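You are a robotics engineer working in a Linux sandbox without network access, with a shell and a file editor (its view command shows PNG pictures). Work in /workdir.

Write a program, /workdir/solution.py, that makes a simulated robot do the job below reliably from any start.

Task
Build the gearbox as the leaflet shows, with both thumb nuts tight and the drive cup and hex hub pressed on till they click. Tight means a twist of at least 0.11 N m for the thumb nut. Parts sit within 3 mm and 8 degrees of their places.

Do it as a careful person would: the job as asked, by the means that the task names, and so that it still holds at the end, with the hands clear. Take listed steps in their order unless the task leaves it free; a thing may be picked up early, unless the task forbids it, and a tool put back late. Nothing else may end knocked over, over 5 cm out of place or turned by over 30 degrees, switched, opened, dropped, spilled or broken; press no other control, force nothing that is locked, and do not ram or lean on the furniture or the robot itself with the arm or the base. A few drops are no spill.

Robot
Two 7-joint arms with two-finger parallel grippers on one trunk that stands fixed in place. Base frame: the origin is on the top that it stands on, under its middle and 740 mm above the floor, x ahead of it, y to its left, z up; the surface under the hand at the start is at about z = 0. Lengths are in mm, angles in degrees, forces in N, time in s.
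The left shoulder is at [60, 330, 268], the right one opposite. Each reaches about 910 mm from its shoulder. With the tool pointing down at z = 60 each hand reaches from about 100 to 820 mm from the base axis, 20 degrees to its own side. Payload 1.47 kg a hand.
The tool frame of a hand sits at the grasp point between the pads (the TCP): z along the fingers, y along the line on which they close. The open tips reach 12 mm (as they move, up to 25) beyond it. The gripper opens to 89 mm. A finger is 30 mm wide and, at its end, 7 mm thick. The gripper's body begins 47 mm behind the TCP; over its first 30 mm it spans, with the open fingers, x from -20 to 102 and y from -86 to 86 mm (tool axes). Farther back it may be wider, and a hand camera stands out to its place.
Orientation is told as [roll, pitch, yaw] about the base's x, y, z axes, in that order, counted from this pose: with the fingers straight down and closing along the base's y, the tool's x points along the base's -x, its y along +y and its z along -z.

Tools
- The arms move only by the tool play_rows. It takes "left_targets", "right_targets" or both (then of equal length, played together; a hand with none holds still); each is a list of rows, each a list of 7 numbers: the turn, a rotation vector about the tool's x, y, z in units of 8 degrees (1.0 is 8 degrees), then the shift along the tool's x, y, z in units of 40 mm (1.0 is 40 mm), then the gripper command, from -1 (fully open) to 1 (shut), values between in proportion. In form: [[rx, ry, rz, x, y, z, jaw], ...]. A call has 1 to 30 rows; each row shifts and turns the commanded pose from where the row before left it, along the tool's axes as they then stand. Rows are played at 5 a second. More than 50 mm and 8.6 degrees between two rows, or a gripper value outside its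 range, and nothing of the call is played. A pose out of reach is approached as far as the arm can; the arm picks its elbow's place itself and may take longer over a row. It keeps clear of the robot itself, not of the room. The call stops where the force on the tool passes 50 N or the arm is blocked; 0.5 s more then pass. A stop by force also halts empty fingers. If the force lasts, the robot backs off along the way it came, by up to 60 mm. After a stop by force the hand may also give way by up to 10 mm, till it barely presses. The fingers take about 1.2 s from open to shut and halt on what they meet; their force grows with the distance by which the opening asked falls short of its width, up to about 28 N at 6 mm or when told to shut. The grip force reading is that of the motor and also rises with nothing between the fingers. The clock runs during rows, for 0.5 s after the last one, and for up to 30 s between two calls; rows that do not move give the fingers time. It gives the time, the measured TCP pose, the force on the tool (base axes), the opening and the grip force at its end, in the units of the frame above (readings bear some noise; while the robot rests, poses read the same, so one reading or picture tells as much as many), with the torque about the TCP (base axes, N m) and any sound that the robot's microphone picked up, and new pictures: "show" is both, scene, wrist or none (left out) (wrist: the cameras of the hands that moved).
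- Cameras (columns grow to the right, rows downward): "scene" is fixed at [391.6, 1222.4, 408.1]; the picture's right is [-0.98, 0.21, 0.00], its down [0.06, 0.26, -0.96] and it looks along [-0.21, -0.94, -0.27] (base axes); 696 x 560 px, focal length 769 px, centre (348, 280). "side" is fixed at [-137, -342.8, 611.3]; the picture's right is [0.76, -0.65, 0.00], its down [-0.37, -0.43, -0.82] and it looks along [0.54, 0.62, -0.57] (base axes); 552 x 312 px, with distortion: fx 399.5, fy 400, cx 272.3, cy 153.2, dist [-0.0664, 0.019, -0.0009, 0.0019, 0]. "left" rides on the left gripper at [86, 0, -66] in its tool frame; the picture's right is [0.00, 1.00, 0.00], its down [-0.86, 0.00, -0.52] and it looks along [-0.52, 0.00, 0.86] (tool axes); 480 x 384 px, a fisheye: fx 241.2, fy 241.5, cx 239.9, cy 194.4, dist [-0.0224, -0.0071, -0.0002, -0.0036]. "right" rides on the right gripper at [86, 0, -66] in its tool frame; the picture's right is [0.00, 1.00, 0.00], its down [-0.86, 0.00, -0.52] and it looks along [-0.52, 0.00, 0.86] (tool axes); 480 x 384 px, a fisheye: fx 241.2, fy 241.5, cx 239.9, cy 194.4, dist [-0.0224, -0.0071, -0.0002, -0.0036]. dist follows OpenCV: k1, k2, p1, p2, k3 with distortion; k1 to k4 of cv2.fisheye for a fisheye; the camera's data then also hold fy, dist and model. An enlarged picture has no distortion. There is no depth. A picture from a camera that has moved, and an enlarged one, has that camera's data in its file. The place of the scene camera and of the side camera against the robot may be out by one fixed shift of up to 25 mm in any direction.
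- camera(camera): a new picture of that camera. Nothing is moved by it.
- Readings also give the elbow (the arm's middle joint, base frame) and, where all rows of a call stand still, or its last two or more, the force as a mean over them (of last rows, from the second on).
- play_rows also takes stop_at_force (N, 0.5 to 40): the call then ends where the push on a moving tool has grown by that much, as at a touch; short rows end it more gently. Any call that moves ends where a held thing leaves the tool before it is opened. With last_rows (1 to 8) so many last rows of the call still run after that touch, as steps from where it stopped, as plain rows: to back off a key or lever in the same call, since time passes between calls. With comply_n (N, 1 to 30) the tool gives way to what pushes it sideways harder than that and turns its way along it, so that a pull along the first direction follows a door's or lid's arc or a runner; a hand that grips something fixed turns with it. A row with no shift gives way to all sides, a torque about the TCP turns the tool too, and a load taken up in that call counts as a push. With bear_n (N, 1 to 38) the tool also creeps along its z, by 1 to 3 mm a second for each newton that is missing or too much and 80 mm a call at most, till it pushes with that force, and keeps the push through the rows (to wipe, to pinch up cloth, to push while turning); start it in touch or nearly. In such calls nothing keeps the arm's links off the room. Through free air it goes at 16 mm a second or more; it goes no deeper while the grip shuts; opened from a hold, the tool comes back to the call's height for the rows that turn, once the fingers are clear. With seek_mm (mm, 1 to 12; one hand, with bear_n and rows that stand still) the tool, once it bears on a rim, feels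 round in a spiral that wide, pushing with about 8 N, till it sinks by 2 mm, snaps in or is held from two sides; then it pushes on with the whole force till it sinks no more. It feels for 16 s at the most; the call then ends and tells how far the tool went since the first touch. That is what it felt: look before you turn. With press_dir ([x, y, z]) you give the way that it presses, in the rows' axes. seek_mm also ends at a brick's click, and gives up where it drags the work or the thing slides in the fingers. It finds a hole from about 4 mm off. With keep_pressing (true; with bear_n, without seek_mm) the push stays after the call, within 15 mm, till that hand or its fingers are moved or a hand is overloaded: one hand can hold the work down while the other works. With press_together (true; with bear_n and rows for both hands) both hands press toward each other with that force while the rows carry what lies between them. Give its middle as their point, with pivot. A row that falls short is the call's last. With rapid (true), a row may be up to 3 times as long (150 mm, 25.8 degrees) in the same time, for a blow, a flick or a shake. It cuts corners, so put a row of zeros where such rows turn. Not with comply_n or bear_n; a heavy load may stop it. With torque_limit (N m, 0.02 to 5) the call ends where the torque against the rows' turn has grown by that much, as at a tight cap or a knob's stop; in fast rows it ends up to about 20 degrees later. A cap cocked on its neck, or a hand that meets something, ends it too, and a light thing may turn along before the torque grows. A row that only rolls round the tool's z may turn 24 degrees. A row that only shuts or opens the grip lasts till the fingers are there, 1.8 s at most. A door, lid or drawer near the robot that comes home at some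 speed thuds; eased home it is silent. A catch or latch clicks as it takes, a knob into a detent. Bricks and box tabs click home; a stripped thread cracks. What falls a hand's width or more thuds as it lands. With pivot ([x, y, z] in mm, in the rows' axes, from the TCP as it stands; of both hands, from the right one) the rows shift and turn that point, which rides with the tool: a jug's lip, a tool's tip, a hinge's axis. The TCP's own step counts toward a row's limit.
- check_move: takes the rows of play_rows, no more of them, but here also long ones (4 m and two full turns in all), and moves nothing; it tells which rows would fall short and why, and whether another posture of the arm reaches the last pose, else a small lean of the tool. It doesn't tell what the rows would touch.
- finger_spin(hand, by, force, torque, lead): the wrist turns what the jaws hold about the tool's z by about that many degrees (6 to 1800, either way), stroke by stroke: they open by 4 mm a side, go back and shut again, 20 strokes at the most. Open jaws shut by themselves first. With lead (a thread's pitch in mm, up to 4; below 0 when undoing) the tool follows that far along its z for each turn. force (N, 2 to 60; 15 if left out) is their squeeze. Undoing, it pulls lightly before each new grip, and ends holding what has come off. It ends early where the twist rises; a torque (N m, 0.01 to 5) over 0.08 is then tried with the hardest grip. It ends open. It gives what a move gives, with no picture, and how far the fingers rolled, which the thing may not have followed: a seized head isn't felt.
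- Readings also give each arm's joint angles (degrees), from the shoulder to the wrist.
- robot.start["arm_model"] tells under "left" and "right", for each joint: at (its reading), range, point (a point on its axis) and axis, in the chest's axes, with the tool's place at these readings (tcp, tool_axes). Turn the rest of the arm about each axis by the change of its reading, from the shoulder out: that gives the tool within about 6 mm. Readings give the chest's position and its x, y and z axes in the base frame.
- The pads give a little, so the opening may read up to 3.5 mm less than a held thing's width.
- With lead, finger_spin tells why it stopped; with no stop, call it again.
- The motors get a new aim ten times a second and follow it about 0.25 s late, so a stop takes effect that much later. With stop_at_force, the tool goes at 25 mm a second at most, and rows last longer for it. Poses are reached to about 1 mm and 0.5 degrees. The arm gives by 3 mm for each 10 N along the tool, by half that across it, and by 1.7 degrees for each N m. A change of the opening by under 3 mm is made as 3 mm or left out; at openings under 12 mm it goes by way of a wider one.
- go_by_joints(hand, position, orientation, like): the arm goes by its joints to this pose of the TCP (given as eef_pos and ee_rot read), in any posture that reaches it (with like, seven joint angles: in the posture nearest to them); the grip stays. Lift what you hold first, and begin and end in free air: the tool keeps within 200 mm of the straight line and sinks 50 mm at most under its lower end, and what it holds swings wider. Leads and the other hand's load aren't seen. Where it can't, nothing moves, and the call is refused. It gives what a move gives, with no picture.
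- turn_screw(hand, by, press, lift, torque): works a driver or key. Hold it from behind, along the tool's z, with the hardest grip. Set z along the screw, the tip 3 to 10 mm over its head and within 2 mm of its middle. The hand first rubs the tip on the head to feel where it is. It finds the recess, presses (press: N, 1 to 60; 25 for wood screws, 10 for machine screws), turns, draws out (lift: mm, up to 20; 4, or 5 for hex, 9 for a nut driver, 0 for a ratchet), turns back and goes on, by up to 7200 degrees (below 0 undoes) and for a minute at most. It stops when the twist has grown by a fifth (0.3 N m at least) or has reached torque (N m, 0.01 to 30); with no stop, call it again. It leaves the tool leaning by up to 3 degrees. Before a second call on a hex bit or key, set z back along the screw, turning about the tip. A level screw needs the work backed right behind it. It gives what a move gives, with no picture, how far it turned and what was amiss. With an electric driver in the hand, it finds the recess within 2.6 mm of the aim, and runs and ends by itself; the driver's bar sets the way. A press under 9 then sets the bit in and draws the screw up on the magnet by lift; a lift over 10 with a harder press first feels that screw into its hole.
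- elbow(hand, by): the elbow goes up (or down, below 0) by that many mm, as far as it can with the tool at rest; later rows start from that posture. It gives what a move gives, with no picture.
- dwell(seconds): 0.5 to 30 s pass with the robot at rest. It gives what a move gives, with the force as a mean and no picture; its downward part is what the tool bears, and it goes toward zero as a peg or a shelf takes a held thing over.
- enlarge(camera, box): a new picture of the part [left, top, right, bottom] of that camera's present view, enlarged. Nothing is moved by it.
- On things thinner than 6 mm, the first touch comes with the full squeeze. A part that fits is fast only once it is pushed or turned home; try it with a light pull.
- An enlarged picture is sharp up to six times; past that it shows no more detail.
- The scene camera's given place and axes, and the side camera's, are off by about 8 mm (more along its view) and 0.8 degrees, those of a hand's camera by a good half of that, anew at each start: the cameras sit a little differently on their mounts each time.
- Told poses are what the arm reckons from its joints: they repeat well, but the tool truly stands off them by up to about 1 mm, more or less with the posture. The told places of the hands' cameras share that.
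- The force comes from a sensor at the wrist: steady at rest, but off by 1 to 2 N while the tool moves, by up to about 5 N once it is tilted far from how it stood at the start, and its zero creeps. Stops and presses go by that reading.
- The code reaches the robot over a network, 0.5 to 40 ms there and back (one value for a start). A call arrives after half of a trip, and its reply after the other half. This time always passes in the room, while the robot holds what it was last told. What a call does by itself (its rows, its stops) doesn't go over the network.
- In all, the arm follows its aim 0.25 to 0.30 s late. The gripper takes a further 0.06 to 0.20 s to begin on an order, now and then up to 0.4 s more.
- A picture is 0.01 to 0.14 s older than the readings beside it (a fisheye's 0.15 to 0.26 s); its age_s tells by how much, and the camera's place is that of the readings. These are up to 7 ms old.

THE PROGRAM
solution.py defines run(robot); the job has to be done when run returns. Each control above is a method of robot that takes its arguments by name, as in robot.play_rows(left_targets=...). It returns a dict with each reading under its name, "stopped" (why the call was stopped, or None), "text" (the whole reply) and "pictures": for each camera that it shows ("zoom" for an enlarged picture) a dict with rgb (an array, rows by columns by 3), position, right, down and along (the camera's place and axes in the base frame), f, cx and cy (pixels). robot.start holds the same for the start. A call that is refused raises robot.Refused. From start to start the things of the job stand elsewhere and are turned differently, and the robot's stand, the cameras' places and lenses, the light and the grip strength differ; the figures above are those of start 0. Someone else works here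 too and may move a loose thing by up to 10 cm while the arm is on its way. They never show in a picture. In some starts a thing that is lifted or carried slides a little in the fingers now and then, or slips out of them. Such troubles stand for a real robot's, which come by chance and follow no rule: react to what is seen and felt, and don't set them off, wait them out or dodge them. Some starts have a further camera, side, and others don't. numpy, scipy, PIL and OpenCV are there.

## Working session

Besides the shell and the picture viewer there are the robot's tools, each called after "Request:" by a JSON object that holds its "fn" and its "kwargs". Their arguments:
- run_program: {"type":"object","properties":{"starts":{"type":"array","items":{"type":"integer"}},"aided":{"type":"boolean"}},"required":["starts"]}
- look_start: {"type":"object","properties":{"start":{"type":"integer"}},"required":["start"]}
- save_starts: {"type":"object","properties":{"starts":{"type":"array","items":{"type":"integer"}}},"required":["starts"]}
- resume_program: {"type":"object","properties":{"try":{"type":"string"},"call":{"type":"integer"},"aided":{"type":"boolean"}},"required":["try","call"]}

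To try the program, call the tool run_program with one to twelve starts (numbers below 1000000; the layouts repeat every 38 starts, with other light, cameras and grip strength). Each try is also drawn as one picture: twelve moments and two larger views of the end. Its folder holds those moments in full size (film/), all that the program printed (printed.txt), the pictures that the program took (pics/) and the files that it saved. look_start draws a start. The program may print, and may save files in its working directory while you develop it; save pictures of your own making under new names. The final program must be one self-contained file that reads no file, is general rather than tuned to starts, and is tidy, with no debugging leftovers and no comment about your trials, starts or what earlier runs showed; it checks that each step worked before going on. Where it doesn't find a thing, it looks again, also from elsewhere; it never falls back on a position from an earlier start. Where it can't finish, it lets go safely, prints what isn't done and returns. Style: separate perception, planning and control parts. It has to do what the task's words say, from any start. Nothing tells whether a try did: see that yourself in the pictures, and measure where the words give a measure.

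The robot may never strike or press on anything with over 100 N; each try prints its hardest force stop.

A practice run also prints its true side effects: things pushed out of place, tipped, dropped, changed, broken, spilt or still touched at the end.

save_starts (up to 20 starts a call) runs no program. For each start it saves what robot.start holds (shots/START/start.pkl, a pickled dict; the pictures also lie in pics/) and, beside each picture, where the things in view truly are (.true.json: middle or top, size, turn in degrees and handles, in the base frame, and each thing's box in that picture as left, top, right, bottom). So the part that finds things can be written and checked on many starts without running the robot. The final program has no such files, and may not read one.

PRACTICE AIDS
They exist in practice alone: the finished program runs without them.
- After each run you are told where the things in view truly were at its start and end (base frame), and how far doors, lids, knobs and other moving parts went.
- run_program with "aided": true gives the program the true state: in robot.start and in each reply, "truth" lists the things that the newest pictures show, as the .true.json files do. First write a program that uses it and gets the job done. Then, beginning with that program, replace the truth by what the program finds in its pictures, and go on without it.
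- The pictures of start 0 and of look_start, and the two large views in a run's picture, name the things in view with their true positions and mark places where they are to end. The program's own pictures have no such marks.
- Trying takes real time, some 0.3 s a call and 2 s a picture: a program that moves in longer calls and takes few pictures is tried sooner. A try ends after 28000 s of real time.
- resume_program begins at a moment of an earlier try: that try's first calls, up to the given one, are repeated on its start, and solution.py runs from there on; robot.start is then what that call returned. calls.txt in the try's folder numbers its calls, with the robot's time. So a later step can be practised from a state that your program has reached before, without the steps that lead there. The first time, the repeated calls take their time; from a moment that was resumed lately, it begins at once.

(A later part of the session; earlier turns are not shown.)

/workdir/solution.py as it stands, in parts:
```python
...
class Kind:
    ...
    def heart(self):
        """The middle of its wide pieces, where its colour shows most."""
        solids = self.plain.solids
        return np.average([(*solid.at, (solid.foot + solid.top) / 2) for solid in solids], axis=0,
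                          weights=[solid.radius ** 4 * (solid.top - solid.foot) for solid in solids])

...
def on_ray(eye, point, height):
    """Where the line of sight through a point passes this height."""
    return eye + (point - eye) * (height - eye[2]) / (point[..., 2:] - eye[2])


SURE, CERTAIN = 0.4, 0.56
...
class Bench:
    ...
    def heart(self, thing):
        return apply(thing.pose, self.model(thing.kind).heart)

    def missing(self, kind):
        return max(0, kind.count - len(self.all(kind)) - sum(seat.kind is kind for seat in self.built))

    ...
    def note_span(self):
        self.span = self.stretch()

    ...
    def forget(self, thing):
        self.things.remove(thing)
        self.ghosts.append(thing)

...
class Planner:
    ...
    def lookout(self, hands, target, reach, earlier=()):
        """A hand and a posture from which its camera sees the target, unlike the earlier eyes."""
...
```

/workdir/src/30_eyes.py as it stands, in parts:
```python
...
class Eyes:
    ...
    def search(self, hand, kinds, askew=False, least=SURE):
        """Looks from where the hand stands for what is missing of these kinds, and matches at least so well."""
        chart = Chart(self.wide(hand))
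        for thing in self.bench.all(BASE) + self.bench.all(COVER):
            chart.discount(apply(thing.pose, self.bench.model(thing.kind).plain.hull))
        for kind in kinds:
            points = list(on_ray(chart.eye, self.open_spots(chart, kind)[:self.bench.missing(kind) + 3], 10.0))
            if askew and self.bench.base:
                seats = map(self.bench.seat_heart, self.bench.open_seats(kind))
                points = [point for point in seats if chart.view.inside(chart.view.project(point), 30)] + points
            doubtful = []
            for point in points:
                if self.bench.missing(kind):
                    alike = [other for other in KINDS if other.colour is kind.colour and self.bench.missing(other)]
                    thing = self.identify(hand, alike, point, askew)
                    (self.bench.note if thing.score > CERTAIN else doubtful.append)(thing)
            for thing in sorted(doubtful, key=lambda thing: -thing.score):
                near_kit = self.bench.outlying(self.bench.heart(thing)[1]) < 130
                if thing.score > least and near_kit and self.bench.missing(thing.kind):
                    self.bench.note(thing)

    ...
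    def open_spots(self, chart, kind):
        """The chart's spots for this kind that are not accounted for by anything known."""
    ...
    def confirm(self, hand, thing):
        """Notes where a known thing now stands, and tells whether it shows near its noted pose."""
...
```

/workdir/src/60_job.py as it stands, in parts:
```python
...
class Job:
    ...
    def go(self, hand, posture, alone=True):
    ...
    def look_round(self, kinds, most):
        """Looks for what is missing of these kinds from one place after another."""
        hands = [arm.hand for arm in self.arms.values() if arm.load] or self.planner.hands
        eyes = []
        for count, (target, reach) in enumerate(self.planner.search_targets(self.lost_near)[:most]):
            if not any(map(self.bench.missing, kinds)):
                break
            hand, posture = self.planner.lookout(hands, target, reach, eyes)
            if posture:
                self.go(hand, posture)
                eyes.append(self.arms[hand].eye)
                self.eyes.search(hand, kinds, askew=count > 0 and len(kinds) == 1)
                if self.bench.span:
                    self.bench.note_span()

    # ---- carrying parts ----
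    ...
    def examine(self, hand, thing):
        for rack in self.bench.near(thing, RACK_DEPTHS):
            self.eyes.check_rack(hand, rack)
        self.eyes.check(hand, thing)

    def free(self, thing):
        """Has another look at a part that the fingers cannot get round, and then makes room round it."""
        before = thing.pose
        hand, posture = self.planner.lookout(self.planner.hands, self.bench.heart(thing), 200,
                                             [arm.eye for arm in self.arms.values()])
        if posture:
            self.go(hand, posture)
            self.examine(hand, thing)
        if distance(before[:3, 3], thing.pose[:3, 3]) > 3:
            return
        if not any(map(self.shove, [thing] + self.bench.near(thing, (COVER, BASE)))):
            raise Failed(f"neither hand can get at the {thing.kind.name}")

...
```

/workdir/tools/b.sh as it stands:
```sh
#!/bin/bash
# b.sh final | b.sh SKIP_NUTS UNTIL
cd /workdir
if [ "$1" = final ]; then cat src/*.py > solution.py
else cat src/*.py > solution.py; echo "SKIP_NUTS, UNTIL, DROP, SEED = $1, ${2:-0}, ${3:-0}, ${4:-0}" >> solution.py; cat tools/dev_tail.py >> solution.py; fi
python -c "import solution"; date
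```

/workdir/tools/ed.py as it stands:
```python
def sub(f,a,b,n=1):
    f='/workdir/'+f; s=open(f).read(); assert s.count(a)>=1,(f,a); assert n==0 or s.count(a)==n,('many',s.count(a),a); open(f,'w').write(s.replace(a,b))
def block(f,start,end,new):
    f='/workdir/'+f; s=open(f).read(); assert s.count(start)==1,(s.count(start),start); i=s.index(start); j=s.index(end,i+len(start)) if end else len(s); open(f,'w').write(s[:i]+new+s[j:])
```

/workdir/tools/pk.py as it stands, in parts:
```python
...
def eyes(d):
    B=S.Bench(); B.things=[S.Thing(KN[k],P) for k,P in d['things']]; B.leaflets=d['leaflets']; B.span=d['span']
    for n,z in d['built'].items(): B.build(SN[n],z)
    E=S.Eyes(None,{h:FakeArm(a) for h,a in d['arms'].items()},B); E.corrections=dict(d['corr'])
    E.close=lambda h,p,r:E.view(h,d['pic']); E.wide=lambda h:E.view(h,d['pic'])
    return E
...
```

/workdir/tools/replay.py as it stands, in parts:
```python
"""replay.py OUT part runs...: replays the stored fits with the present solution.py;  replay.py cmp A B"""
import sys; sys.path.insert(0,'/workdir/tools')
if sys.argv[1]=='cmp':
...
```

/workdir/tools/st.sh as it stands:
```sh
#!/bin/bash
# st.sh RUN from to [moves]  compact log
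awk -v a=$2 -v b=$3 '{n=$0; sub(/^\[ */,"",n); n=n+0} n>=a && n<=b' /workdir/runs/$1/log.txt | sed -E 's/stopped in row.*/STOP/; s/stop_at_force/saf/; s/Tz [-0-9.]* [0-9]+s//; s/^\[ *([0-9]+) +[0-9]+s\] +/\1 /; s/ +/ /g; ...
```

```bash
cd /workdir && cat > /tmp/e3.py <<'EOF'
import sys; sys.path.insert(0,'/workdir/tools')
from ed import *
sub('src/60_job.py','''                self.eyes.search(hand, kinds, askew=count > 0 and len(kinds) == 1)
                if self.bench.span:
                    self.bench.note_span()
''','''                known = list(self.bench.things)
                self.eyes.search(hand, kinds, askew=count > 0 and len(kinds) == 1)
                self.verify([thing for thing in self.bench.things if thing not in known])
                if self.bench.span:
                    self.bench.note_span()

    def verify(self, things):
        """Forgets those of these small parts that were a poor match and do not show from a second side."""
        for thing in things:
            hand = thing.kind.round and thing.score < CERTAIN + 0.06 and self.come_close(thing)
            if hand and not self.eyes.confirm(hand, thing):
                self.bench.forget(thing)

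    def come_close(self, thing):
        """Brings a camera close to a thing from a new side; gives its hand, if there is a way."""
        hand, posture = self.planner.lookout(self.planner.hands, self.bench.heart(thing), 200,
                                             [arm.eye for arm in self.arms.values()])
        if posture:
            self.go(hand, posture)
        return hand
''')
sub('src/60_job.py','''        hand, posture = self.planner.lookout(self.planner.hands, self.bench.heart(thing), 200,
                                             [arm.eye for arm in self.arms.values()])
        if posture:
            self.go(hand, posture)
            self.examine(hand, thing)
''','''        if hand := self.come_close(thing):
            self.examine(hand, thing)
''')
sub('src/30_eyes.py','''            points = list(on_ray(chart.eye, self.open_spots(chart, kind)[:self.bench.missing(kind) + 3], 10.0))
''','''            most = self.bench.missing(kind) + (3 if len(kinds) > 1 else 5)
            points = list(on_ray(chart.eye, self.open_spots(chart, kind)[:most], 10.0))
''')
EOF
python /tmp/e3.py && bash tools/b.sh final && awk 'length>120' solution.py; bash tools/st.sh 047_start195 340 400 1 | cut -c1-130 | grep -v "go_by\|identify.* - " | head -50
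```

```text
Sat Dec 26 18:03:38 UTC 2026
342 measure bearing rack l 0.64 [210.9 36.4 0.1] t0.8 h64.4 moved [-0.4 0.3 -0.4]
343 measure bearing l 0.79 [173.9 8.1 12.6] t0.6 h125.3 moved [-1. 4.4 -0.3]
343 close_on the bearing left [173.7 8.4 40.6] lean 1 cost 1.3
344 play_ l 17 {'saf': 5} [174. 7.4 40.5] [-0.1 0.5 119.9] w 33.7 F [-0.3 -0.1 0.7] 
345 play_ l 1 [174. 7.4 40.3] [-0.1 0.5 119.9] w 22.0 F [-0.5 0. 0.6] 
346 play_ l 6 [173.8 7.6 115.1] [-0.1 0.5 119.9] w 22.0 F [-0.2 0. 0.2] 
349 load bearing 0.87 raw/used [-0.5 -1. 0.4] [-0.1 -0.7 -0. ] 0.3
350 measure base l 0.67 [366.3 20.9 -0.1] t0.2 h28.6 moved [0. 0.5 -0. ]
351 play_ l 13 {'saf': 4.0} [394.9 34.9 91.2] [-0.2 -0.1 -165.3] w 22.0 F [-0.3 0.3 0.1] 
352 play_ l 13 {'saf': 4.0} [394.4 35.1 68.6] [-0.2 -0.1 -165.3] w 22.0 F [-0.8 0.3 0.2] STOP
352 lower OUT bearing in the cover True foot 41.0
353 play_ l 1 [394.5 35. 68.7] [-0.2 -0.1 -165.3] w 28.8 F [-0.3 0.2 0.5] 
354 play_ l 6 [394.9 35.5 143.9] [-0.2 -0.1 -165.3] w 28.8 F [-0.3 0.1 0.2] 
355 measure base l 0.67 [366.5 21. -0.4] t0.3 h28.7 moved [0.2 0.1 -0.3]
356 seated OUT bearing in the cover 38.06 0.85 [-0. 0.2 38.1] t0.6
356 DONE fit the OUT bearing in the cover
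356 STEP fit the drive cup
357 play_ l 1 [394.9 35.5 143.8] [-0.2 -0.1 -165.3] w 28.8 F [-0.5 0.5 0.1] 
360 measure drive cup l 0.59 [498.1 -286.8 8.8] t92.0 h175.1 moved [-0.7 0.6 1. ]
360 close_on the drive cup left [472. -284.6 31.2] lean 47 cost 2.2
361 play_ l 17 {'saf': 5} [472.6 -284.5 31.1] [-0.2 46.8 174.7] w 28.8 F [-0.6 -1.3 2.6] 
362 play_ l 1 [472.6 -284.5 31.1] [-0.2 46.8 174.7] w 16.0 F [-0.8 -1.4 2.6] 
363 play_ l 6 [472.2 -284.5 106.9] [-0.2 46.8 174.7] w 16.0 F [-1. -1.1 2.6] 
367 load drive cup 0.48 raw/used [-0.3 -0.7 0.5] [0.3 -0.5 0.3] 0.3
368 measure base l 0.71 [365.8 21. -0.2] t0.2 h29.0 moved [-0.7 -0. 0.2]
369 play_ l 14 {'saf': 6} [353.9 -10.8 88.2] [0.6 -45.5 134.3] w 16.0 F [1.6 2.2 0.1] 
370 play_ l 10 {'saf': 9.5} [354.3 -11.1 85.1] [0.6 -45.5 134.3] w 16.0 F [1.7 2.1 1. ] STOP
371 play_ l 9 {'saf': 11.5} [354.6 -12. 84.8] [0.6 -45.5 134.3] w 16.0 F [1.9 2.3 1.3] STOP
372 play_ l 8 {'saf': 13.5} [354.6 -11.8 83.6] [0.1 -45.8 134.6] w 16.0 F [1.9 2.5 0. ] STOP
372 lower drive cup False foot 58.6
372 PRINT the drive cup did not go in
373 play_ l 6 [353.6 -9.8 153.4] [0.1 -45.5 135.2] w 16.0 F [1.5 2. 0. ] 
376 load drive cup 0.61 raw/used [-0.5 -0.9 0.2] [-0.1 -0.6 -0.1] 7.2
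377 measure base l 0.69 [365.8 21. -0.7] t0.2 h29.1 moved [-0. 0. -0.5]
381 load drive cup 0.51 raw/used [-0.9 -0.8 -0.7] [-0.8 -0.5 -0.6] 3.3
382 measure base l 0.68 [366.1 19.9 -0.5] t0.3 h29.3 moved [0.3 -1.1 0.1]
383 play_ l 5 [361.6 9.3 149.4] [0.1 -49. -165.1] w 16.0 F [-0.2 3.5 -0.8] 
384 play_ l 14 {'saf': 6} [362.1 9.1 86. ] [0.1 -49. -165.1] w 16.0 F [-0.4 3.6 -0.9] 
385 play_ l 10 {'saf': 9.5} [363.1 8.2 82.9] [0.2 -49.3 -165.3] w 16.0 F [-0.4 3.4 0.2] STOP
386 play_ l 9 {'saf': 11.5} [362.1 8.4 83. ] [0.6 -48.9 -165.6] w 16.0 F [-0.1 3.6 -0.1] STOP
387 play_ l 9 {'saf': 13.5} [362.5 8.4 82.4] [0.5 -48.9 -165.6] w 16.0 F [-0.6 3.4 -1. ] STOP
388 play_ l 1 [363. 10.2 85.7] [0.4 -49.3 -165.4] w 16.0 F [-0.7 3.2 -1. ] 
389 play_ l 10 {'saf': 9.5} [363.5 9.4 72.3] [0.4 -49.4 -165.4] w 16.0 F [-0.6 3.2 0. ] STOP
390 play_ l 1 [363.3 10.1 73.3] [0.5 -49.4 -165.4] w 16.0 F [-0.6 2.8 -1.6] 
390 lower drive cup True foot 50.9
391 play_ l 1 [363.2 10.1 73.4] [0.5 -49.4 -165.4] w 23.2 F [-0.5 3.4 -0.9] 
392 play_ l 6 [363.1 9.4 148.6] [0.5 -49.3 -165.4] w 23.2 F [-0.5 3.4 -1.1] 
393 measure base l 0.68 [365.9 19.8 0.1] t0.1 h29.4 moved [-0.2 -0.2 0.7]
394 seated drive cup 50.13 0.69 [0.2 1. 50.1] t0.2
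394 DONE fit the drive cup
```

```bash
cd /workdir && bash tools/b.sh 0 0 0 0
```

```text
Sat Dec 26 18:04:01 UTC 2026
```

Request:
{"fn": "run_program", "kwargs": {"starts": [201,205,209,215,218,219,220,221,223,224,225,226]}}

```text
start 201: the program ran to its end; ended at 942 s after 558 calls; force stops 0; side effects: none; picture: runs/048_start201/film.png
truly, at the start (base frame, mm): gearbox base middle [328.0, -246.0, 27.0], turned -175.0 degrees; skate bearing middle [234.0, -41.0, 17.0], turned -114.0 degrees; skate bearing middle [217.0, -79.0, 17.0], turned -114.0 degrees; skate bearing middle [200.0, -117.0, 17.0], turned -114.0 degrees; skate bearing middle [272.0, -57.0, 17.0], turned -114.0 degrees; skate bearing middle [255.0, -96.0, 17.0], turned -114.0 degrees; skate bearing middle [239.0, -134.0, 17.0], turned -114.0 degrees; input gear middle [334.0, -129.0, 28.0], turned 149.0 degrees; cluster gear middle [312.0, -370.0, 21.0], turned 0.0 degrees; output gear middle [398.0, -386.0, 28.0], turned -137.0 degrees; gearbox cover middle [500.0, -41.0, 16.0], turned -50.0 degrees; thumb nut middle [368.0, -518.0, 7.0], turned 58.0 degrees; thumb nut middle [207.0, -285.0, 7.0], turned -20.0 degrees; drive cup middle [402.0, -178.0, 8.0], turned -160.0 degrees; hex hub middle [130.0, -537.0, 8.0], turned -170.0 degrees; leaflet middle [598.0, -404.0, 133.0], turned -97.0 degrees
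truly, at the end (base frame, mm): gearbox base middle [336.0, -242.0, 27.0], turned -177.0 degrees; skate bearing middle [308.0, -244.0, 41.0], turned -65.0 degrees; skate bearing middle [339.0, -242.0, 41.0], turned 22.0 degrees; skate bearing middle [308.0, -244.0, 9.0], turned 173.0 degrees; skate bearing middle [371.0, -241.0, 41.0], turned -92.0 degrees; skate bearing middle [339.0, -242.0, 9.0], turned -73.0 degrees; skate bearing middle [370.0, -241.0, 9.0], turned -74.0 degrees; input gear middle [371.0, -241.0, 33.0], turned 103.0 degrees; cluster gear middle [339.0, -242.0, 26.0], turned -32.0 degrees; output gear middle [308.0, -244.0, 33.0], turned -61.0 degrees; gearbox cover middle [336.0, -243.0, 26.0], turned -177.0 degrees; thumb nut middle [273.0, -246.0, 49.0], turned 89.0 degrees; thumb nut middle [399.0, -239.0, 49.0], turned -15.0 degrees; drive cup middle [371.0, -241.0, 58.0], turned 103.0 degrees; hex hub middle [308.0, -244.0, 57.0], turned 30.0 degrees; long spring middle [350.0, 495.0, 23.0], turned -90.0 degrees
2104s 558 calls; 5 troubles; the hex hub did not go in The gearbox is built.

start 205: the program ran to its end; ended at 863 s after 516 calls; force stops 0; side effects: none; picture: runs/048_start205/film.png
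truly, at the start (base frame, mm): gearbox base middle [360.0, -82.0, 27.0], turned -174.0 degrees; skate bearing middle [190.0, 159.0, 17.0], turned -59.0 degrees; skate bearing middle [212.0, 123.0, 17.0], turned -59.0 degrees; skate bearing middle [234.0, 87.0, 17.0], turned -59.0 degrees; skate bearing middle [226.0, 180.0, 17.0], turned -59.0 degrees; skate bearing middle [248.0, 145.0, 17.0], turned -59.0 degrees; skate bearing middle [270.0, 109.0, 17.0], turned -59.0 degrees; input gear middle [389.0, -233.0, 28.0], turned 64.0 degrees; cluster gear middle [152.0, -122.0, 21.0], turned -87.0 degrees; output gear middle [329.0, -339.0, 28.0], turned -135.0 degrees; gearbox cover middle [460.0, 232.0, 16.0], turned -9.0 degrees; thumb nut middle [387.0, -287.0, 7.0], turned 92.0 degrees; thumb nut middle [463.0, -184.0, 7.0], turned 7.0 degrees; drive cup middle [203.0, -39.0, 8.0], turned 36.0 degrees; hex hub middle [231.0, -91.0, 8.0], turned -72.0 degrees; leaflet middle [611.0, -60.0, 133.0], turned -89.0 degrees
truly, at the end (base frame, mm): gearbox base middle [366.0, -78.0, 27.0], turned -175.0 degrees; skate bearing middle [339.0, -80.0, 41.0], turned -84.0 degrees; skate bearing middle [401.0, -75.0, 41.0], turned 65.0 degrees; skate bearing middle [370.0, -77.0, 9.0], turned -148.0 degrees; skate bearing middle [370.0, -77.0, 41.0], turned -89.0 degrees; skate bearing middle [338.0, -80.0, 9.0], turned -105.0 degrees; skate bearing middle [401.0, -75.0, 9.0], turned -29.0 degrees; input gear middle [401.0, -75.0, 33.0], turned 64.0 degrees; cluster gear middle [370.0, -77.0, 26.0], turned -159.0 degrees; output gear middle [339.0, -80.0, 33.0], turned 163.0 degrees; gearbox cover middle [366.0, -78.0, 26.0], turned -175.0 degrees; thumb nut middle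 [304.0, -83.0, 49.0], turned 131.0 degrees; thumb nut middle [429.0, -73.0, 49.0], turned 17.0 degrees; drive cup middle [401.0, -75.0, 58.0], turned 92.0 degrees; hex hub middle [339.0, -80.0, 57.0], turned -30.0 degrees; shock body middle [300.0, 570.0, 75.0], turned -90.0 degrees
2014s 516 calls; 3 troubles; fit the IN bearing in the cover: the bearing left the fingers The gearbox is built.

start 209: the program ran to its end; ended at 793 s after 476 calls; force stops 0; side effects: none; picture: runs/048_start209/film.png
truly, at the start (base frame, mm): gearbox base middle [385.0, -103.0, 27.0], turned 76.0 degrees; skate bearing middle [197.0, 93.0, 17.0], turned -83.0 degrees; skate bearing middle [201.0, 52.0, 17.0], turned -83.0 degrees; skate bearing middle [206.0, 10.0, 17.0], turned -83.0 degrees; skate bearing middle [238.0, 98.0, 17.0], turned -83.0 degrees; skate bearing middle [243.0, 56.0, 17.0], turned -83.0 degrees; skate bearing middle [248.0, 15.0, 17.0], turned -83.0 degrees; input gear middle [109.0, -248.0, 28.0], turned 138.0 degrees; cluster gear middle [317.0, -222.0, 21.0], turned -173.0 degrees; output gear middle [252.0, -60.0, 28.0], turned -140.0 degrees; gearbox cover middle [357.0, 233.0, 16.0], turned -168.0 degrees; thumb nut middle [432.0, -212.0, 7.0], turned 133.0 degrees; thumb nut middle [465.0, -316.0, 7.0], turned -18.0 degrees; drive cup middle [374.0, -242.0, 8.0], turned -33.0 degrees; hex hub middle [311.0, 43.0, 8.0], turned -138.0 degrees; leaflet middle [595.0, -185.0, 133.0], turned -88.0 degrees
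truly, at the end (base frame, mm): gearbox base middle [384.0, -100.0, 27.0], turned 75.0 degrees; skate bearing middle [391.0, -73.0, 41.0], turned 153.0 degrees; skate bearing middle [375.0, -133.0, 41.0], turned -105.0 degrees; skate bearing middle [383.0, -103.0, 9.0], turned -82.0 degrees; skate bearing middle [383.0, -103.0, 41.0], turned 163.0 degrees; skate bearing middle [392.0, -72.0, 9.0], turned -172.0 degrees; skate bearing middle [375.0, -133.0, 9.0], turned -103.0 degrees; input gear middle [375.0, -133.0, 33.0], turned -176.0 degrees; cluster gear middle [383.0, -103.0, 26.0], turned 171.0 degrees; output gear middle [391.0, -73.0, 33.0], turned 175.0 degrees; gearbox cover middle [384.0, -100.0, 26.0], turned 75.0 degrees; thumb nut middle [367.0, -161.0, 49.0], turned 63.0 degrees; thumb nut middle [401.0, -39.0, 49.0], turned 4.0 degrees; drive cup middle [375.0, -133.0, 58.0], turned 114.0 degrees; hex hub middle [392.0, -73.0, 57.0], turned 165.0 degrees; shock body middle [300.0, 570.0, 75.0], turned -90.0 degrees
1865s 476 calls; 1 troubles; fit the output gear: the output gear left the fingers The gearbox is built.

start 215: the program ran to its end; ended at 853 s after 533 calls; force stops 0; side effects: none; picture: runs/048_start215/film.png
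truly, at the start (base frame, mm): gearbox base middle [188.0, 37.0, 27.0], turned -91.0 degrees; skate bearing middle [207.0, 273.0, 17.0], turned -83.0 degrees; skate bearing middle [213.0, 231.0, 17.0], turned -83.0 degrees; skate bearing middle [218.0, 189.0, 17.0], turned -83.0 degrees; skate bearing middle [249.0, 278.0, 17.0], turned -83.0 degrees; skate bearing middle [254.0, 236.0, 17.0], turned -83.0 degrees; skate bearing middle [260.0, 195.0, 17.0], turned -83.0 degrees; input gear middle [437.0, -182.0, 28.0], turned 38.0 degrees; cluster gear middle [381.0, -123.0, 21.0], turned 163.0 degrees; output gear middle [496.0, -214.0, 28.0], turned -84.0 degrees; gearbox cover middle [400.0, 257.0, 16.0], turned -106.0 degrees; thumb nut middle [445.0, 51.0, 7.0], turned -9.0 degrees; thumb nut middle [448.0, -111.0, 7.0], turned 78.0 degrees; drive cup middle [402.0, 34.0, 8.0], turned 5.0 degrees; hex hub middle [338.0, -2.0, 8.0], turned 173.0 degrees; bearing rack middle [233.0, 234.0, 9.0], turned -83.0 degrees
truly, at the end (base frame, mm): gearbox base middle [184.0, 33.0, 27.0], turned -96.0 degrees; skate bearing middle [184.0, 36.0, 41.0], turned -36.0 degrees; skate bearing middle [181.0, 6.0, 9.0], turned -16.0 degrees; skate bearing middle [187.0, 68.0, 9.0], turned -32.0 degrees; skate bearing middle [181.0, 5.0, 41.0], turned -81.0 degrees; skate bearing middle [188.0, 67.0, 41.0], turned -156.0 degrees; skate bearing middle [184.0, 37.0, 9.0], turned -122.0 degrees; input gear middle [188.0, 67.0, 33.0], turned -29.0 degrees; cluster gear middle [184.0, 37.0, 26.0], turned -158.0 degrees; output gear middle [181.0, 6.0, 33.0], turned -104.0 degrees; gearbox cover middle [184.0, 33.0, 26.0], turned -96.0 degrees; thumb nut middle [190.0, 96.0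, 49.0], turned 8.0 degrees; thumb nut middle [177.0, -29.0, 49.0], turned -12.0 degrees; drive cup middle [188.0, 67.0, 58.0], turned -10.0 degrees; hex hub middle [181.0, 6.0, 58.0], turned -105.0 degrees; shock body middle [300.0, 670.0, 75.0], turned -90.0 degrees
1918s 533 calls; 0 troubles; The gearbox is built.

start 218: the program ran to its end; ended at 907 s after 521 calls; force stops 0; side effects: none; picture: runs/048_start218/film.png
truly, at the start (base frame, mm): gearbox base middle [381.0, 146.0, 27.0], turned -31.0 degrees; skate bearing middle [244.0, 394.0, 17.0], turned -107.0 degrees; skate bearing middle [232.0, 354.0, 17.0], turned -107.0 degrees; skate bearing middle [220.0, 314.0, 17.0], turned -107.0 degrees; skate bearing middle [284.0, 382.0, 17.0], turned -107.0 degrees; skate bearing middle [272.0, 342.0, 17.0], turned -107.0 degrees; skate bearing middle [260.0, 302.0, 17.0], turned -107.0 degrees; input gear middle [184.0, 86.0, 28.0], turned -72.0 degrees; cluster gear middle [427.0, 31.0, 21.0], turned 23.0 degrees; output gear middle [396.0, -53.0, 28.0], turned -75.0 degrees; gearbox cover middle [416.0, 289.0, 16.0], turned 165.0 degrees; thumb nut middle [451.0, -62.0, 7.0], turned 9.0 degrees; thumb nut middle [179.0, 153.0, 7.0], turned 122.0 degrees; drive cup middle [334.0, 8.0, 8.0], turned 53.0 degrees; hex hub middle [365.0, -170.0, 8.0], turned -23.0 degrees; rod end middle [360.0, 580.0, 27.0], turned -90.0 degrees
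truly, at the end (base frame, mm): gearbox base middle [390.0, 142.0, 27.0], turned -30.0 degrees; skate bearing middle [414.0, 128.0, 41.0], turned -150.0 degrees; skate bearing middle [387.0, 144.0, 41.0], turned -150.0 degrees; skate bearing middle [414.0, 128.0, 9.0], turned -60.0 degrees; skate bearing middle [360.0, 159.0, 41.0], turned -136.0 degrees; skate bearing middle [387.0, 144.0, 9.0], turned -44.0 degrees; skate bearing middle [360.0, 159.0, 9.0], turned -42.0 degrees; input gear middle [360.0, 159.0, 33.0], turned 9.0 degrees; cluster gear middle [387.0, 144.0, 26.0], turned 54.0 degrees; output gear middle [414.0, 128.0, 33.0], turned 71.0 degrees; gearbox cover middle [390.0, 142.0, 26.0], turned -30.0 degrees; thumb nut middle [444.0, 110.0, 49.0], turned -43.0 degrees; thumb nut middle [335.0, 174.0, 49.0], turned 57.0 degrees; drive cup middle [361.0, 159.0, 58.0], turned -61.0 degrees; hex hub middle [414.0, 128.0, 57.0], turned 90.0 degrees; shock body middle [300.0, 770.0, 75.0], turned -90.0 degrees
2072s 521 calls; 2 troubles; fit the hex hub: a move of the right arm was refused: it found no way there; nothing moved The gearbox is built.

start 219: the program ran to its end; ended at 903 s after 536 calls; force stops 0; side effects: none; picture: runs/048_start219/film.png
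truly, at the start (base frame, mm): gearbox base middle [237.0, 365.0, 27.0], turned -133.0 degrees; skate bearing middle [148.0, 569.0, 17.0], turned -83.0 degrees; skate bearing middle [153.0, 527.0, 17.0], turned -83.0 degrees; skate bearing middle [158.0, 485.0, 17.0], turned -83.0 degrees; skate bearing middle [190.0, 574.0, 17.0], turned -83.0 degrees; skate bearing middle [195.0, 532.0, 17.0], turned -83.0 degrees; skate bearing middle [200.0, 490.0, 17.0], turned -83.0 degrees; input gear middle [313.0, -39.0, 28.0], turned -177.0 degrees; cluster gear middle [363.0, 412.0, 21.0], turned 56.0 degrees; output gear middle [225.0, 67.0, 28.0], turned 39.0 degrees; gearbox cover middle [318.0, 537.0, 16.0], turned 159.0 degrees; thumb nut middle [426.0, 446.0, 7.0], turned -23.0 degrees; thumb nut middle [372.0, 91.0, 7.0], turned -81.0 degrees; drive cup middle [484.0, 356.0, 8.0], turned -142.0 degrees; hex hub middle [411.0, 247.0, 8.0], turned 159.0 degrees; short spring middle [265.0, 780.0, 9.0], turned -90.0 degrees
truly, at the end (base frame, mm): gearbox base middle [423.0, -2.0, 27.0], turned -121.0 degrees; skate bearing middle [409.0, -26.0, 41.0], turned -60.0 degrees; skate bearing middle [441.0, 28.0, 41.0], turned -39.0 degrees; skate bearing middle [425.0, 1.0, 9.0], turned 0.0 degrees; skate bearing middle [425.0, 1.0, 41.0], turned -59.0 degrees; skate bearing middle [409.0, -26.0, 9.0], turned 141.0 degrees; skate bearing middle [441.0, 27.0, 9.0], turned 2.0 degrees; input gear middle [441.0, 27.0, 33.0], turned -163.0 degrees; cluster gear middle [425.0, 1.0, 26.0], turned -35.0 degrees; output gear middle [409.0, -26.0, 33.0], turned 23.0 degrees; gearbox cover middle [423.0, -2.0, 26.0], turned -121.0 degrees; thumb nut middle [391.0, -56.0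, 49.0], turned -173.0 degrees; thumb nut middle [456.0, 52.0, 49.0], turned -152.0 degrees; drive cup middle [441.0, 27.0, 58.0], turned 134.0 degrees; hex hub middle [409.0, -26.0, 57.0], turned -120.0 degrees; filament spool middle [584.0, -332.0, 96.0], turned 50.0 degrees
1949s 536 calls; 2 troubles; fit the OUT thumb nut: the thumb nut is not where it was The gearbox is built.

start 220: the program ran to its end; ended at 850 s after 489 calls; force stops 0; side effects: none; picture: runs/048_start220/film.png
truly, at the start (base frame, mm): gearbox base middle [434.0, 123.0, 27.0], turned 157.0 degrees; skate bearing middle [132.0, 212.0, 17.0], turned -61.0 degrees; skate bearing middle [153.0, 176.0, 17.0], turned -61.0 degrees; skate bearing middle [173.0, 139.0, 17.0], turned -61.0 degrees; skate bearing middle [169.0, 233.0, 17.0], turned -61.0 degrees; skate bearing middle [190.0, 196.0, 17.0], turned -61.0 degrees; skate bearing middle [210.0, 160.0, 17.0], turned -61.0 degrees; input gear middle [333.0, -212.0, 28.0], turned -62.0 degrees; cluster gear middle [398.0, -103.0, 21.0], turned -143.0 degrees; output gear middle [305.0, -336.0, 28.0], turned -83.0 degrees; gearbox cover middle [290.0, 311.0, 16.0], turned -3.0 degrees; thumb nut middle [281.0, -274.0, 7.0], turned -95.0 degrees; thumb nut middle [317.0, -50.0, 7.0], turned 65.0 degrees; drive cup middle [308.0, 93.0, 8.0], turned 122.0 degrees; hex hub middle [476.0, -228.0, 8.0], turned -132.0 degrees; leaflet middle [630.0, -12.0, 133.0], turned -91.0 degrees
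truly, at the end (base frame, mm): gearbox base middle [436.0, 123.0, 27.0], turned 156.0 degrees; skate bearing middle [410.0, 134.0, 41.0], turned -144.0 degrees; skate bearing middle [467.0, 109.0, 41.0], turned -137.0 degrees; skate bearing middle [410.0, 134.0, 9.0], turned -120.0 degrees; skate bearing middle [439.0, 121.0, 41.0], turned -88.0 degrees; skate bearing middle [439.0, 121.0, 9.0], turned 44.0 degrees; skate bearing middle [467.0, 109.0, 9.0], turned -152.0 degrees; input gear middle [467.0, 109.0, 33.0], turned 117.0 degrees; cluster gear middle [439.0, 121.0, 26.0], turned -37.0 degrees; output gear middle [410.0, 134.0, 33.0], turned -53.0 degrees; gearbox cover middle [436.0, 123.0, 26.0], turned 156.0 degrees; thumb nut middle [378.0, 148.0, 49.0], turned -45.0 degrees; thumb nut middle [493.0, 98.0, 49.0], turned 120.0 degrees; drive cup middle [467.0, 109.0, 58.0], turned -180.0 degrees; hex hub middle [410.0, 134.0, 57.0], turned 149.0 degrees; shock body middle [300.0, 670.0, 75.0], turned -90.0 degrees
1963s 489 calls; 3 troubles; fit the cover: a move of the right arm was refused: it found no way there; nothing moved The gearbox is built.

start 221: the program ran to its end; ended at 947 s after 554 calls; force stops 0; side effects: none; picture: runs/048_start221/film.png
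truly, at the start (base frame, mm): gearbox base middle [315.0, 358.0, 27.0], turned -101.0 degrees; skate bearing middle [174.0, 554.0, 17.0], turned -117.0 degrees; skate bearing middle [155.0, 516.0, 17.0], turned -117.0 degrees; skate bearing middle [136.0, 479.0, 17.0], turned -117.0 degrees; skate bearing middle [212.0, 534.0, 17.0], turned -117.0 degrees; skate bearing middle [192.0, 497.0, 17.0], turned -117.0 degrees; skate bearing middle [173.0, 460.0, 17.0], turned -117.0 degrees; input gear middle [310.0, 216.0, 28.0], turned 100.0 degrees; cluster gear middle [154.0, 262.0, 21.0], turned -56.0 degrees; output gear middle [394.0, 232.0, 28.0], turned 55.0 degrees; gearbox cover middle [332.0, 592.0, 16.0], turned -71.0 degrees; thumb nut middle [365.0, 151.0, 7.0], turned -58.0 degrees; thumb nut middle [314.0, -10.0, 7.0], turned -100.0 degrees; drive cup middle [105.0, 157.0, 8.0], turned -155.0 degrees; hex hub middle [429.0, 346.0, 8.0], turned -88.0 degrees; short spring middle [265.0, 780.0, 9.0], turned -90.0 degrees
truly, at the end (base frame, mm): gearbox base middle [321.0, 361.0, 27.0], turned -105.0 degrees; skate bearing middle [323.0, 364.0, 41.0], turned -165.0 degrees; skate bearing middle [331.0, 394.0, 41.0], turned -105.0 degrees; skate bearing middle [315.0, 333.0, 9.0], turned -76.0 degrees; skate bearing middle [322.0, 364.0, 9.0], turned 164.0 degrees; skate bearing middle [330.0, 394.0, 9.0], turned -93.0 degrees; skate bearing middle [315.0, 333.0, 41.0], turned 135.0 degrees; input gear middle [331.0, 394.0, 33.0], turned 53.0 degrees; cluster gear middle [322.0, 364.0, 26.0], turned -58.0 degrees; output gear middle [315.0, 333.0, 33.0], turned 32.0 degrees; gearbox cover middle [322.0, 360.0, 26.0], turned -105.0 degrees; thumb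 nut middle [337.0, 422.0, 49.0], turned -79.0 degrees; thumb nut middle [306.0, 300.0, 49.0], turned -115.0 degrees; drive cup middle [331.0, 394.0, 58.0], turned -89.0 degrees; hex hub middle [315.0, 333.0, 57.0], turned -105.0 degrees; filament spool middle [584.0, -332.0, 96.0], turned 50.0 degrees
2036s 554 calls; 4 troubles; fit the output gear: the output gear left the fingers The gearbox is built.

start 223: the program ran to its end; ended at 794 s after 491 calls; force stops 0; side effects: none; picture: runs/048_start223/film.png
truly, at the start (base frame, mm): gearbox base middle [345.0, 292.0, 27.0], turned -107.0 degrees; skate bearing middle [240.0, 496.0, 17.0], turned -95.0 degrees; skate bearing middle [237.0, 454.0, 17.0], turned -95.0 degrees; skate bearing middle [233.0, 412.0, 17.0], turned -95.0 degrees; skate bearing middle [282.0, 492.0, 17.0], turned -95.0 degrees; skate bearing middle [278.0, 450.0, 17.0], turned -95.0 degrees; skate bearing middle [275.0, 409.0, 17.0], turned -95.0 degrees; input gear middle [448.0, -69.0, 28.0], turned -136.0 degrees; cluster gear middle [148.0, 175.0, 21.0], turned 139.0 degrees; output gear middle [169.0, 266.0, 28.0], turned -139.0 degrees; gearbox cover middle [494.0, 457.0, 16.0], turned 50.0 degrees; thumb nut middle [262.0, 247.0, 7.0], turned 142.0 degrees; thumb nut middle [86.0, 107.0, 7.0], turned 163.0 degrees; drive cup middle [342.0, -4.0, 8.0], turned 44.0 degrees; hex hub middle [314.0, 118.0, 8.0], turned -15.0 degrees; leaflet middle [618.0, 147.0, 133.0], turned -92.0 degrees
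truly, at the end (base frame, mm): gearbox base middle [348.0, 290.0, 27.0], turned -108.0 degrees; skate bearing middle [339.0, 263.0, 41.0], turned -16.0 degrees; skate bearing middle [358.0, 322.0, 41.0], turned -93.0 degrees; skate bearing middle [349.0, 292.0, 9.0], turned -78.0 degrees; skate bearing middle [348.0, 292.0, 41.0], turned -168.0 degrees; skate bearing middle [339.0, 263.0, 9.0], turned 171.0 degrees; skate bearing middle [358.0, 322.0, 9.0], turned -128.0 degrees; input gear middle [358.0, 322.0, 33.0], turned -107.0 degrees; cluster gear middle [349.0, 292.0, 26.0], turned 124.0 degrees; output gear middle [339.0, 263.0, 33.0], turned -140.0 degrees; gearbox cover middle [348.0, 290.0, 26.0], turned -109.0 degrees; thumb nut middle [368.0, 350.0, 49.0], turned 135.0 degrees; thumb nut middle [328.0, 230.0, 49.0], turned 93.0 degrees; drive cup middle [359.0, 322.0, 58.0], turned -73.0 degrees; hex hub middle [422.0, 40.0, 8.0], turned -89.0 degrees; filament spool middle [584.0, -432.0, 96.0], turned 50.0 degrees
1894s 491 calls; 24 troubles; take the hands away: a move of the right arm was refused: it found no way there; nothing moved Not done: fit the hex hub; press the hex hub home

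start 224: the program ran to its end; ended at 598 s after 410 calls; force stops 0; side effects: none; picture: runs/048_start224/film.png
truly, at the start (base frame, mm): gearbox base middle [429.0, -236.0, 27.0], turned -22.0 degrees; skate bearing middle [246.0, -111.0, 17.0], turned -83.0 degrees; skate bearing middle [251.0, -152.0, 17.0], turned -83.0 degrees; skate bearing middle [256.0, -194.0, 17.0], turned -83.0 degrees; skate bearing middle [288.0, -106.0, 17.0], turned -83.0 degrees; skate bearing middle [293.0, -147.0, 17.0], turned -83.0 degrees; skate bearing middle [298.0, -189.0, 17.0], turned -83.0 degrees; input gear middle [382.0, -545.0, 28.0], turned -58.0 degrees; cluster gear middle [321.0, -330.0, 21.0], turned -96.0 degrees; output gear middle [390.0, -372.0, 28.0], turned -125.0 degrees; gearbox cover middle [421.0, -88.0, 16.0], turned -86.0 degrees; thumb nut middle [321.0, -269.0, 7.0], turned 33.0 degrees; thumb nut middle [226.0, -252.0, 7.0], turned 67.0 degrees; drive cup middle [210.0, -583.0, 8.0], turned -79.0 degrees; hex hub middle [377.0, -474.0, 8.0], turned -83.0 degrees; leaflet middle [626.0, -302.0, 133.0], turned -90.0 degrees
truly, at the end (base frame, mm): gearbox base middle [429.0, -236.0, 27.0], turned -22.0 degrees; skate bearing middle [246.0, -111.0, 17.0], turned -83.0 degrees; skate bearing middle [251.0, -152.0, 17.0], turned -83.0 degrees; skate bearing middle [256.0, -194.0, 17.0], turned -83.0 degrees; skate bearing middle [288.0, -106.0, 17.0], turned -83.0 degrees; skate bearing middle [293.0, -147.0, 17.0], turned -83.0 degrees; skate bearing middle [298.0, -189.0, 17.0], turned -83.0 degrees; input gear middle [382.0, -545.0, 28.0], turned -58.0 degrees; cluster gear middle [321.0, -330.0, 21.0],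 turned -96.0 degrees; output gear middle [390.0, -372.0, 28.0], turned -125.0 degrees; gearbox cover middle [421.0, -88.0, 16.0], turned -86.0 degrees; thumb nut middle [321.0, -269.0, 7.0], turned 33.0 degrees; thumb nut middle [226.0, -252.0, 7.0], turned 67.0 degrees; drive cup middle [210.0, -583.0, 8.0], turned -79.0 degrees; hex hub middle [377.0, -474.0, 8.0], turned -83.0 degrees; leaflet middle [626.0, -302.0, 133.0], turned -90.0 degrees
844s 410 calls; 14 troubles; find the kit: the base is not where it was seen Not done: find the kit; bring the base within both hands' reach; fit the IN bearing in the base; fit the middl

start 225: the program ran to its end; ended at 787 s after 446 calls; force stops 0; side effects: none; picture: runs/048_start225/film.png
truly, at the start (base frame, mm): gearbox base middle [372.0, -67.0, 27.0], turned 62.0 degrees; skate bearing middle [162.0, 244.0, 17.0], turned -75.0 degrees; skate bearing middle [173.0, 204.0, 17.0], turned -75.0 degrees; skate bearing middle [184.0, 163.0, 17.0], turned -75.0 degrees; skate bearing middle [202.0, 255.0, 17.0], turned -75.0 degrees; skate bearing middle [213.0, 215.0, 17.0], turned -75.0 degrees; skate bearing middle [225.0, 174.0, 17.0], turned -75.0 degrees; input gear middle [287.0, -209.0, 28.0], turned -148.0 degrees; cluster gear middle [176.0, -138.0, 20.0], turned 57.0 degrees; output gear middle [396.0, -248.0, 28.0], turned -114.0 degrees; gearbox cover middle [307.0, 230.0, 16.0], turned 85.0 degrees; thumb nut middle [242.0, -48.0, 7.0], turned 151.0 degrees; thumb nut middle [286.0, 12.0, 7.0], turned 69.0 degrees; drive cup middle [462.0, -122.0, 8.0], turned 10.0 degrees; hex hub middle [162.0, 28.0, 8.0], turned 70.0 degrees; leaflet middle [597.0, 1.0, 133.0],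 turned -88.0 degrees
truly, at the end (base frame, mm): gearbox base middle [376.0, -61.0, 27.0], turned 60.0 degrees; skate bearing middle [389.0, -36.0, 41.0], turned 0.0 degrees; skate bearing middle [359.0, -90.0, 41.0], turned -30.0 degrees; skate bearing middle [375.0, -63.0, 9.0], turned -91.0 degrees; skate bearing middle [374.0, -63.0, 41.0], turned 0.0 degrees; skate bearing middle [390.0, -36.0, 9.0], turned -47.0 degrees; skate bearing middle [359.0, -91.0, 9.0], turned -60.0 degrees; input gear middle [359.0, -91.0, 33.0], turned -94.0 degrees; cluster gear middle [375.0, -63.0, 26.0], turned 137.0 degrees; output gear middle [389.0, -36.0, 33.0], turned -25.0 degrees; gearbox cover middle [375.0, -60.0, 26.0], turned 60.0 degrees; thumb nut middle [407.0, -6.0, 49.0], turned 126.0 degrees; thumb nut middle [344.0, -116.0, 49.0], turned 90.0 degrees; drive cup middle [359.0, -90.0, 58.0], turned 92.0 degrees; hex hub middle [390.0, -36.0, 57.0], turned -30.0 degrees; shock body middle [300.0, 670.0, 75.0], turned -90.0 degrees
1802s 446 calls; 0 troubles; The gearbox is built.

start 226: the program ran to its end; ended at 774 s after 450 calls; force stops 0; side effects: none; picture: runs/048_start226/film.png
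truly, at the start (base frame, mm): gearbox base middle [214.0, -54.0, 27.0], turned -156.0 degrees; skate bearing middle [197.0, 140.0, 17.0], turned -74.0 degrees; skate bearing middle [209.0, 99.0, 17.0], turned -74.0 degrees; skate bearing middle [221.0, 59.0, 17.0], turned -74.0 degrees; skate bearing middle [237.0, 152.0, 17.0], turned -74.0 degrees; skate bearing middle [249.0, 111.0, 17.0], turned -74.0 degrees; skate bearing middle [261.0, 71.0, 17.0], turned -74.0 degrees; input gear middle [308.0, -277.0, 28.0], turned 35.0 degrees; cluster gear middle [84.0, -206.0, 21.0], turned -20.0 degrees; output gear middle [268.0, -451.0, 28.0], turned 109.0 degrees; gearbox cover middle [392.0, -152.0, 16.0], turned 47.0 degrees; thumb nut middle [389.0, -438.0, 7.0], turned 25.0 degrees; thumb nut middle [341.0, -333.0, 7.0], turned -172.0 degrees; drive cup middle [298.0, -371.0, 8.0], turned 37.0 degrees; hex hub middle [326.0, 36.0, 8.0], turned 17.0 degrees; leaflet middle [579.0, -162.0, 133.0], turned -90.0 degrees
truly, at the end (base frame, mm): gearbox base middle [221.0, -52.0, 27.0], turned -157.0 degrees; skate bearing middle [224.0, -51.0, 41.0], turned -85.0 degrees; skate bearing middle [194.0, -62.0, 9.0], turned -42.0 degrees; skate bearing middle [253.0, -38.0, 9.0], turned -120.0 degrees; skate bearing middle [195.0, -63.0, 41.0], turned -32.0 degrees; skate bearing middle [253.0, -38.0, 41.0], turned -154.0 degrees; skate bearing middle [224.0, -51.0, 9.0], turned -132.0 degrees; input gear middle [253.0, -38.0, 33.0], turned -26.0 degrees; cluster gear middle [224.0, -51.0, 26.0], turned -51.0 degrees; output gear middle [195.0, -62.0, 33.0], turned 93.0 degrees; gearbox cover middle [221.0, -52.0, 26.0], turned -157.0 degrees; thumb nut middle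 [163.0, -76.0, 49.0], turned -90.0 degrees; thumb nut middle [279.0, -27.0, 49.0], turned 101.0 degrees; drive cup middle [253.0, -38.0, 58.0], turned -56.0 degrees; hex hub middle [195.0, -62.0, 57.0], turned -60.0 degrees; shock body middle [250.0, 520.0, 75.0], turned -90.0 degrees
1947s 450 calls; 0 troubles; The gearbox is built.
```

```bash
cd /workdir
bash tools/st.sh 048_start224 0 62 | cut -c1-120 | head -30; grep -n "PRINT\|REFUSED" runs/048_start223/log.txt | sed -E 's/([0-9]\.[0-9])[0-9]+/\1/g; s/it found no way there; nothing moved//' | cut -c1-230 | head -24
```

```text
2 STEP find the kit
9 leaflets [array([524.1, 433.6])]
10 leaflets [array([524.1, 433.6]), array([523.7, -302.7])]
12 identify base l [390.3 -217.5] 0.43 [398.8 -229.1 -0.6] t1.0 h-24.2 cpu 2
13 identify base l [273. 564.2] 0.22 - cpu 2
19 measure base r 0.30 [391.6 -223. -6.2] t0.4 h-22.4 moved [-7.2 6.1 -5.6]
22 measure base r 0.29 [401.6 -217.2 -7.7] t0.4 h-22.7 moved [2.8 11.9 -7.1]
25 measure base r 0.28 [401.7 -228.7 -8.7] t0.3 h-23.3 moved [2.9 0.4 -8.2]
28 measure base r 0.28 [396.2 -217.9 -2. ] t0.6 h-24.5 moved [-2.6 11.2 -1.4]
31 measure base r 0.29 [394.1 -228.2 -6.6] t0.3 h-22.3 moved [-4.7 0.9 -6. ]
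31 PRINT find the kit: the base is not where it was seen
38 leaflets [array([524.1, 433.5]), array([523.7, -302.7])]
39 leaflets [array([524.1, 433.5]), array([524.1, -300.7])]
41 identify base l [390.2 -217.6] 0.42 [398.5 -228.6 0.1] t0.4 h158.0 cpu 2
42 identify base l [275. 564.1] 0.24 - cpu 1
48 measure base r 0.24 [389.6 -225. -8.7] t0.6 h162.8 moved [-8.9 3.6 -8.8]
51 measure base r 0.26 [400.7 -217.9 -7.4] t0.2 h160.7 moved [2.2 10.7 -7.6]
54 measure base r 0.29 [400.4 -228.3 -6.5] t0.3 h157.4 moved [1.9 0.3 -6.6]
57 measure base r 0.29 [395.3 -218.9 -2.3] t0.7 h158.6 moved [-3.1 9.7 -2.4]
60 measure base r 0.28 [394.1 -227.7 -5.7] t0.2 h158.2 moved [-4.4 0.9 -5.8]
60 PRINT find the kit: the base is not where it was seen
180:[ 178   445s] PRINT the output gear did not go in
470:[ 454  1829s] REFUSED go_by_joints {'hand': 'right', 'position': [467.5, 135.4, 462.6], 'orientation': [-39.6, 67.4, -177.4], 'like': [32.4, -3.9, 7.3, 110.7, -93.1, -4.6, 107.0]} 
471:[ 454  1829s] PRINT fit the hex hub: a move of the right arm was refused: 
472:[ 455  1830s] REFUSED go_by_joints {'hand': 'right', 'position': [410.2, 39.7, 106.4], 'orientation': [-0.1, 43.0, 179.8], 'like': [55.3, 10.9, 0.0, 132.9, -78.2, 34.9, 122.4]} 
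473:[ 455  1830s] PRINT fit the hex hub: a move of the right arm was refused: 
474:[ 456  1832s] REFUSED go_by_joints {'hand': 'right', 'position': [411.1, 162.1, 280.2], 'orientation': [-30.0, 50.8, -176.3], 'like': [46.2, 3.0, 4.9, 121.3, -95.7, 9.2, 123.7]} 
475:[ 456  1832s] PRINT fit the hex hub: a move of the right arm was refused: 
477:[ 458  1834s] REFUSED go_by_joints {'hand': 'right', 'position': [394.5, 205.0, 463.3], 'orientation': [-57.5, 57.3, 176.4], 'like': [38.8, 0.9, 8.8, 102.2, -110.8, -10.8, 136.3]} 
478:[ 458  1834s] PRINT fit the hex hub: a move of the right arm was refused: 
480:[ 460  1837s] REFUSED go_by_joints {'hand': 'right', 'position': [383.0, 220.0, 511.9], 'orientation': [-65.7, 57.0, 173.8], 'like': [37.3, 2.9, 10.8, 94.2, -112.9, -15.8, 140.3]} 
481:[ 460  1837s] PRINT fit the hex hub: a move of the right arm was refused: 
483:[ 462  1841s] REFUSED go_by_joints {'hand': 'right', 'position': [298.7, 250.4, 657.1], 'orientation': [-88.2, 60.9, 168.8], 'like': [38.5, 8.0, 16.7, 69.9, -121.1, -26.0, 150.1]} 
484:[ 462  1841s] PRINT fit the hex hub: a move of the right arm was refused: 
485:[ 463  1843s] REFUSED go_by_joints {'hand': 'right', 'position': [284.0, 238.4, 698.8], 'orientation': [-98.7, 64.1, 157.4], 'like': [39.2, 4.4, 16.7, 69.9, -121.0, -22.7, 148.7]} 
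486:[ 463  1843s] PRINT fit the hex hub: a move of the right arm was refused: 
488:[ 465  1847s] REFUSED go_by_joints {'hand': 'right', 'position': [352.4, 139.6, 766.2], 'orientation': [-103.1, 26.4, 132.8], 'like': [34.9, -13.2, 12.5, 91.2, -82.2, -0.9, 148.3]} 
489:[ 465  1847s] PRINT fit the hex hub: a move of the right arm was refused: 
491:[ 467  1855s] REFUSED go_by_joints {'hand': 'right', 'position': [528.9, 221.5, 369.3], 'orientation': [-55.1, 22.5, 122.1], 'like': [49.7, 21.1, 7.6, 87.4, -64.6, 38.9, 142.8]} 
492:[ 467  1855s] PRINT fit the hex hub: a move of the right arm was refused: 
493:[ 468  1856s] REFUSED go_by_joints {'hand': 'right', 'position': [546.9, 195.7, 470.3], 'orientation': [-71.5, 21.6, 109.0], 'like': [83.1, 19.0, -34.6, 85.7, -65.5, 35.1, 152.9]} 
494:[ 468  1856s] PRINT fit the hex hub: a move of the right arm was refused: 
495:[ 469  1857s] REFUSED go_by_joints {'hand': 'right', 'position': [544.5, 163.6, 517.9], 'orientation': [-72.6, 19.9, 105.5], 'like': [84.2, 13.6, -34.6, 85.8, -65.3, 40.1, 150.7]} 
496:[ 469  1857s] PRINT fit the hex hub: a move of the right arm was refused: 
497:[ 470  1859s] REFUSED go_by_joints {'hand': 'right', 'position': [413.9, 232.7, 458.3], 'orientation': [-62.0, -7.4, 126.5], 'like': [92.4, 3.7, -34.6, 103.0, -48.3, 19.3, 155.3]} 
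```

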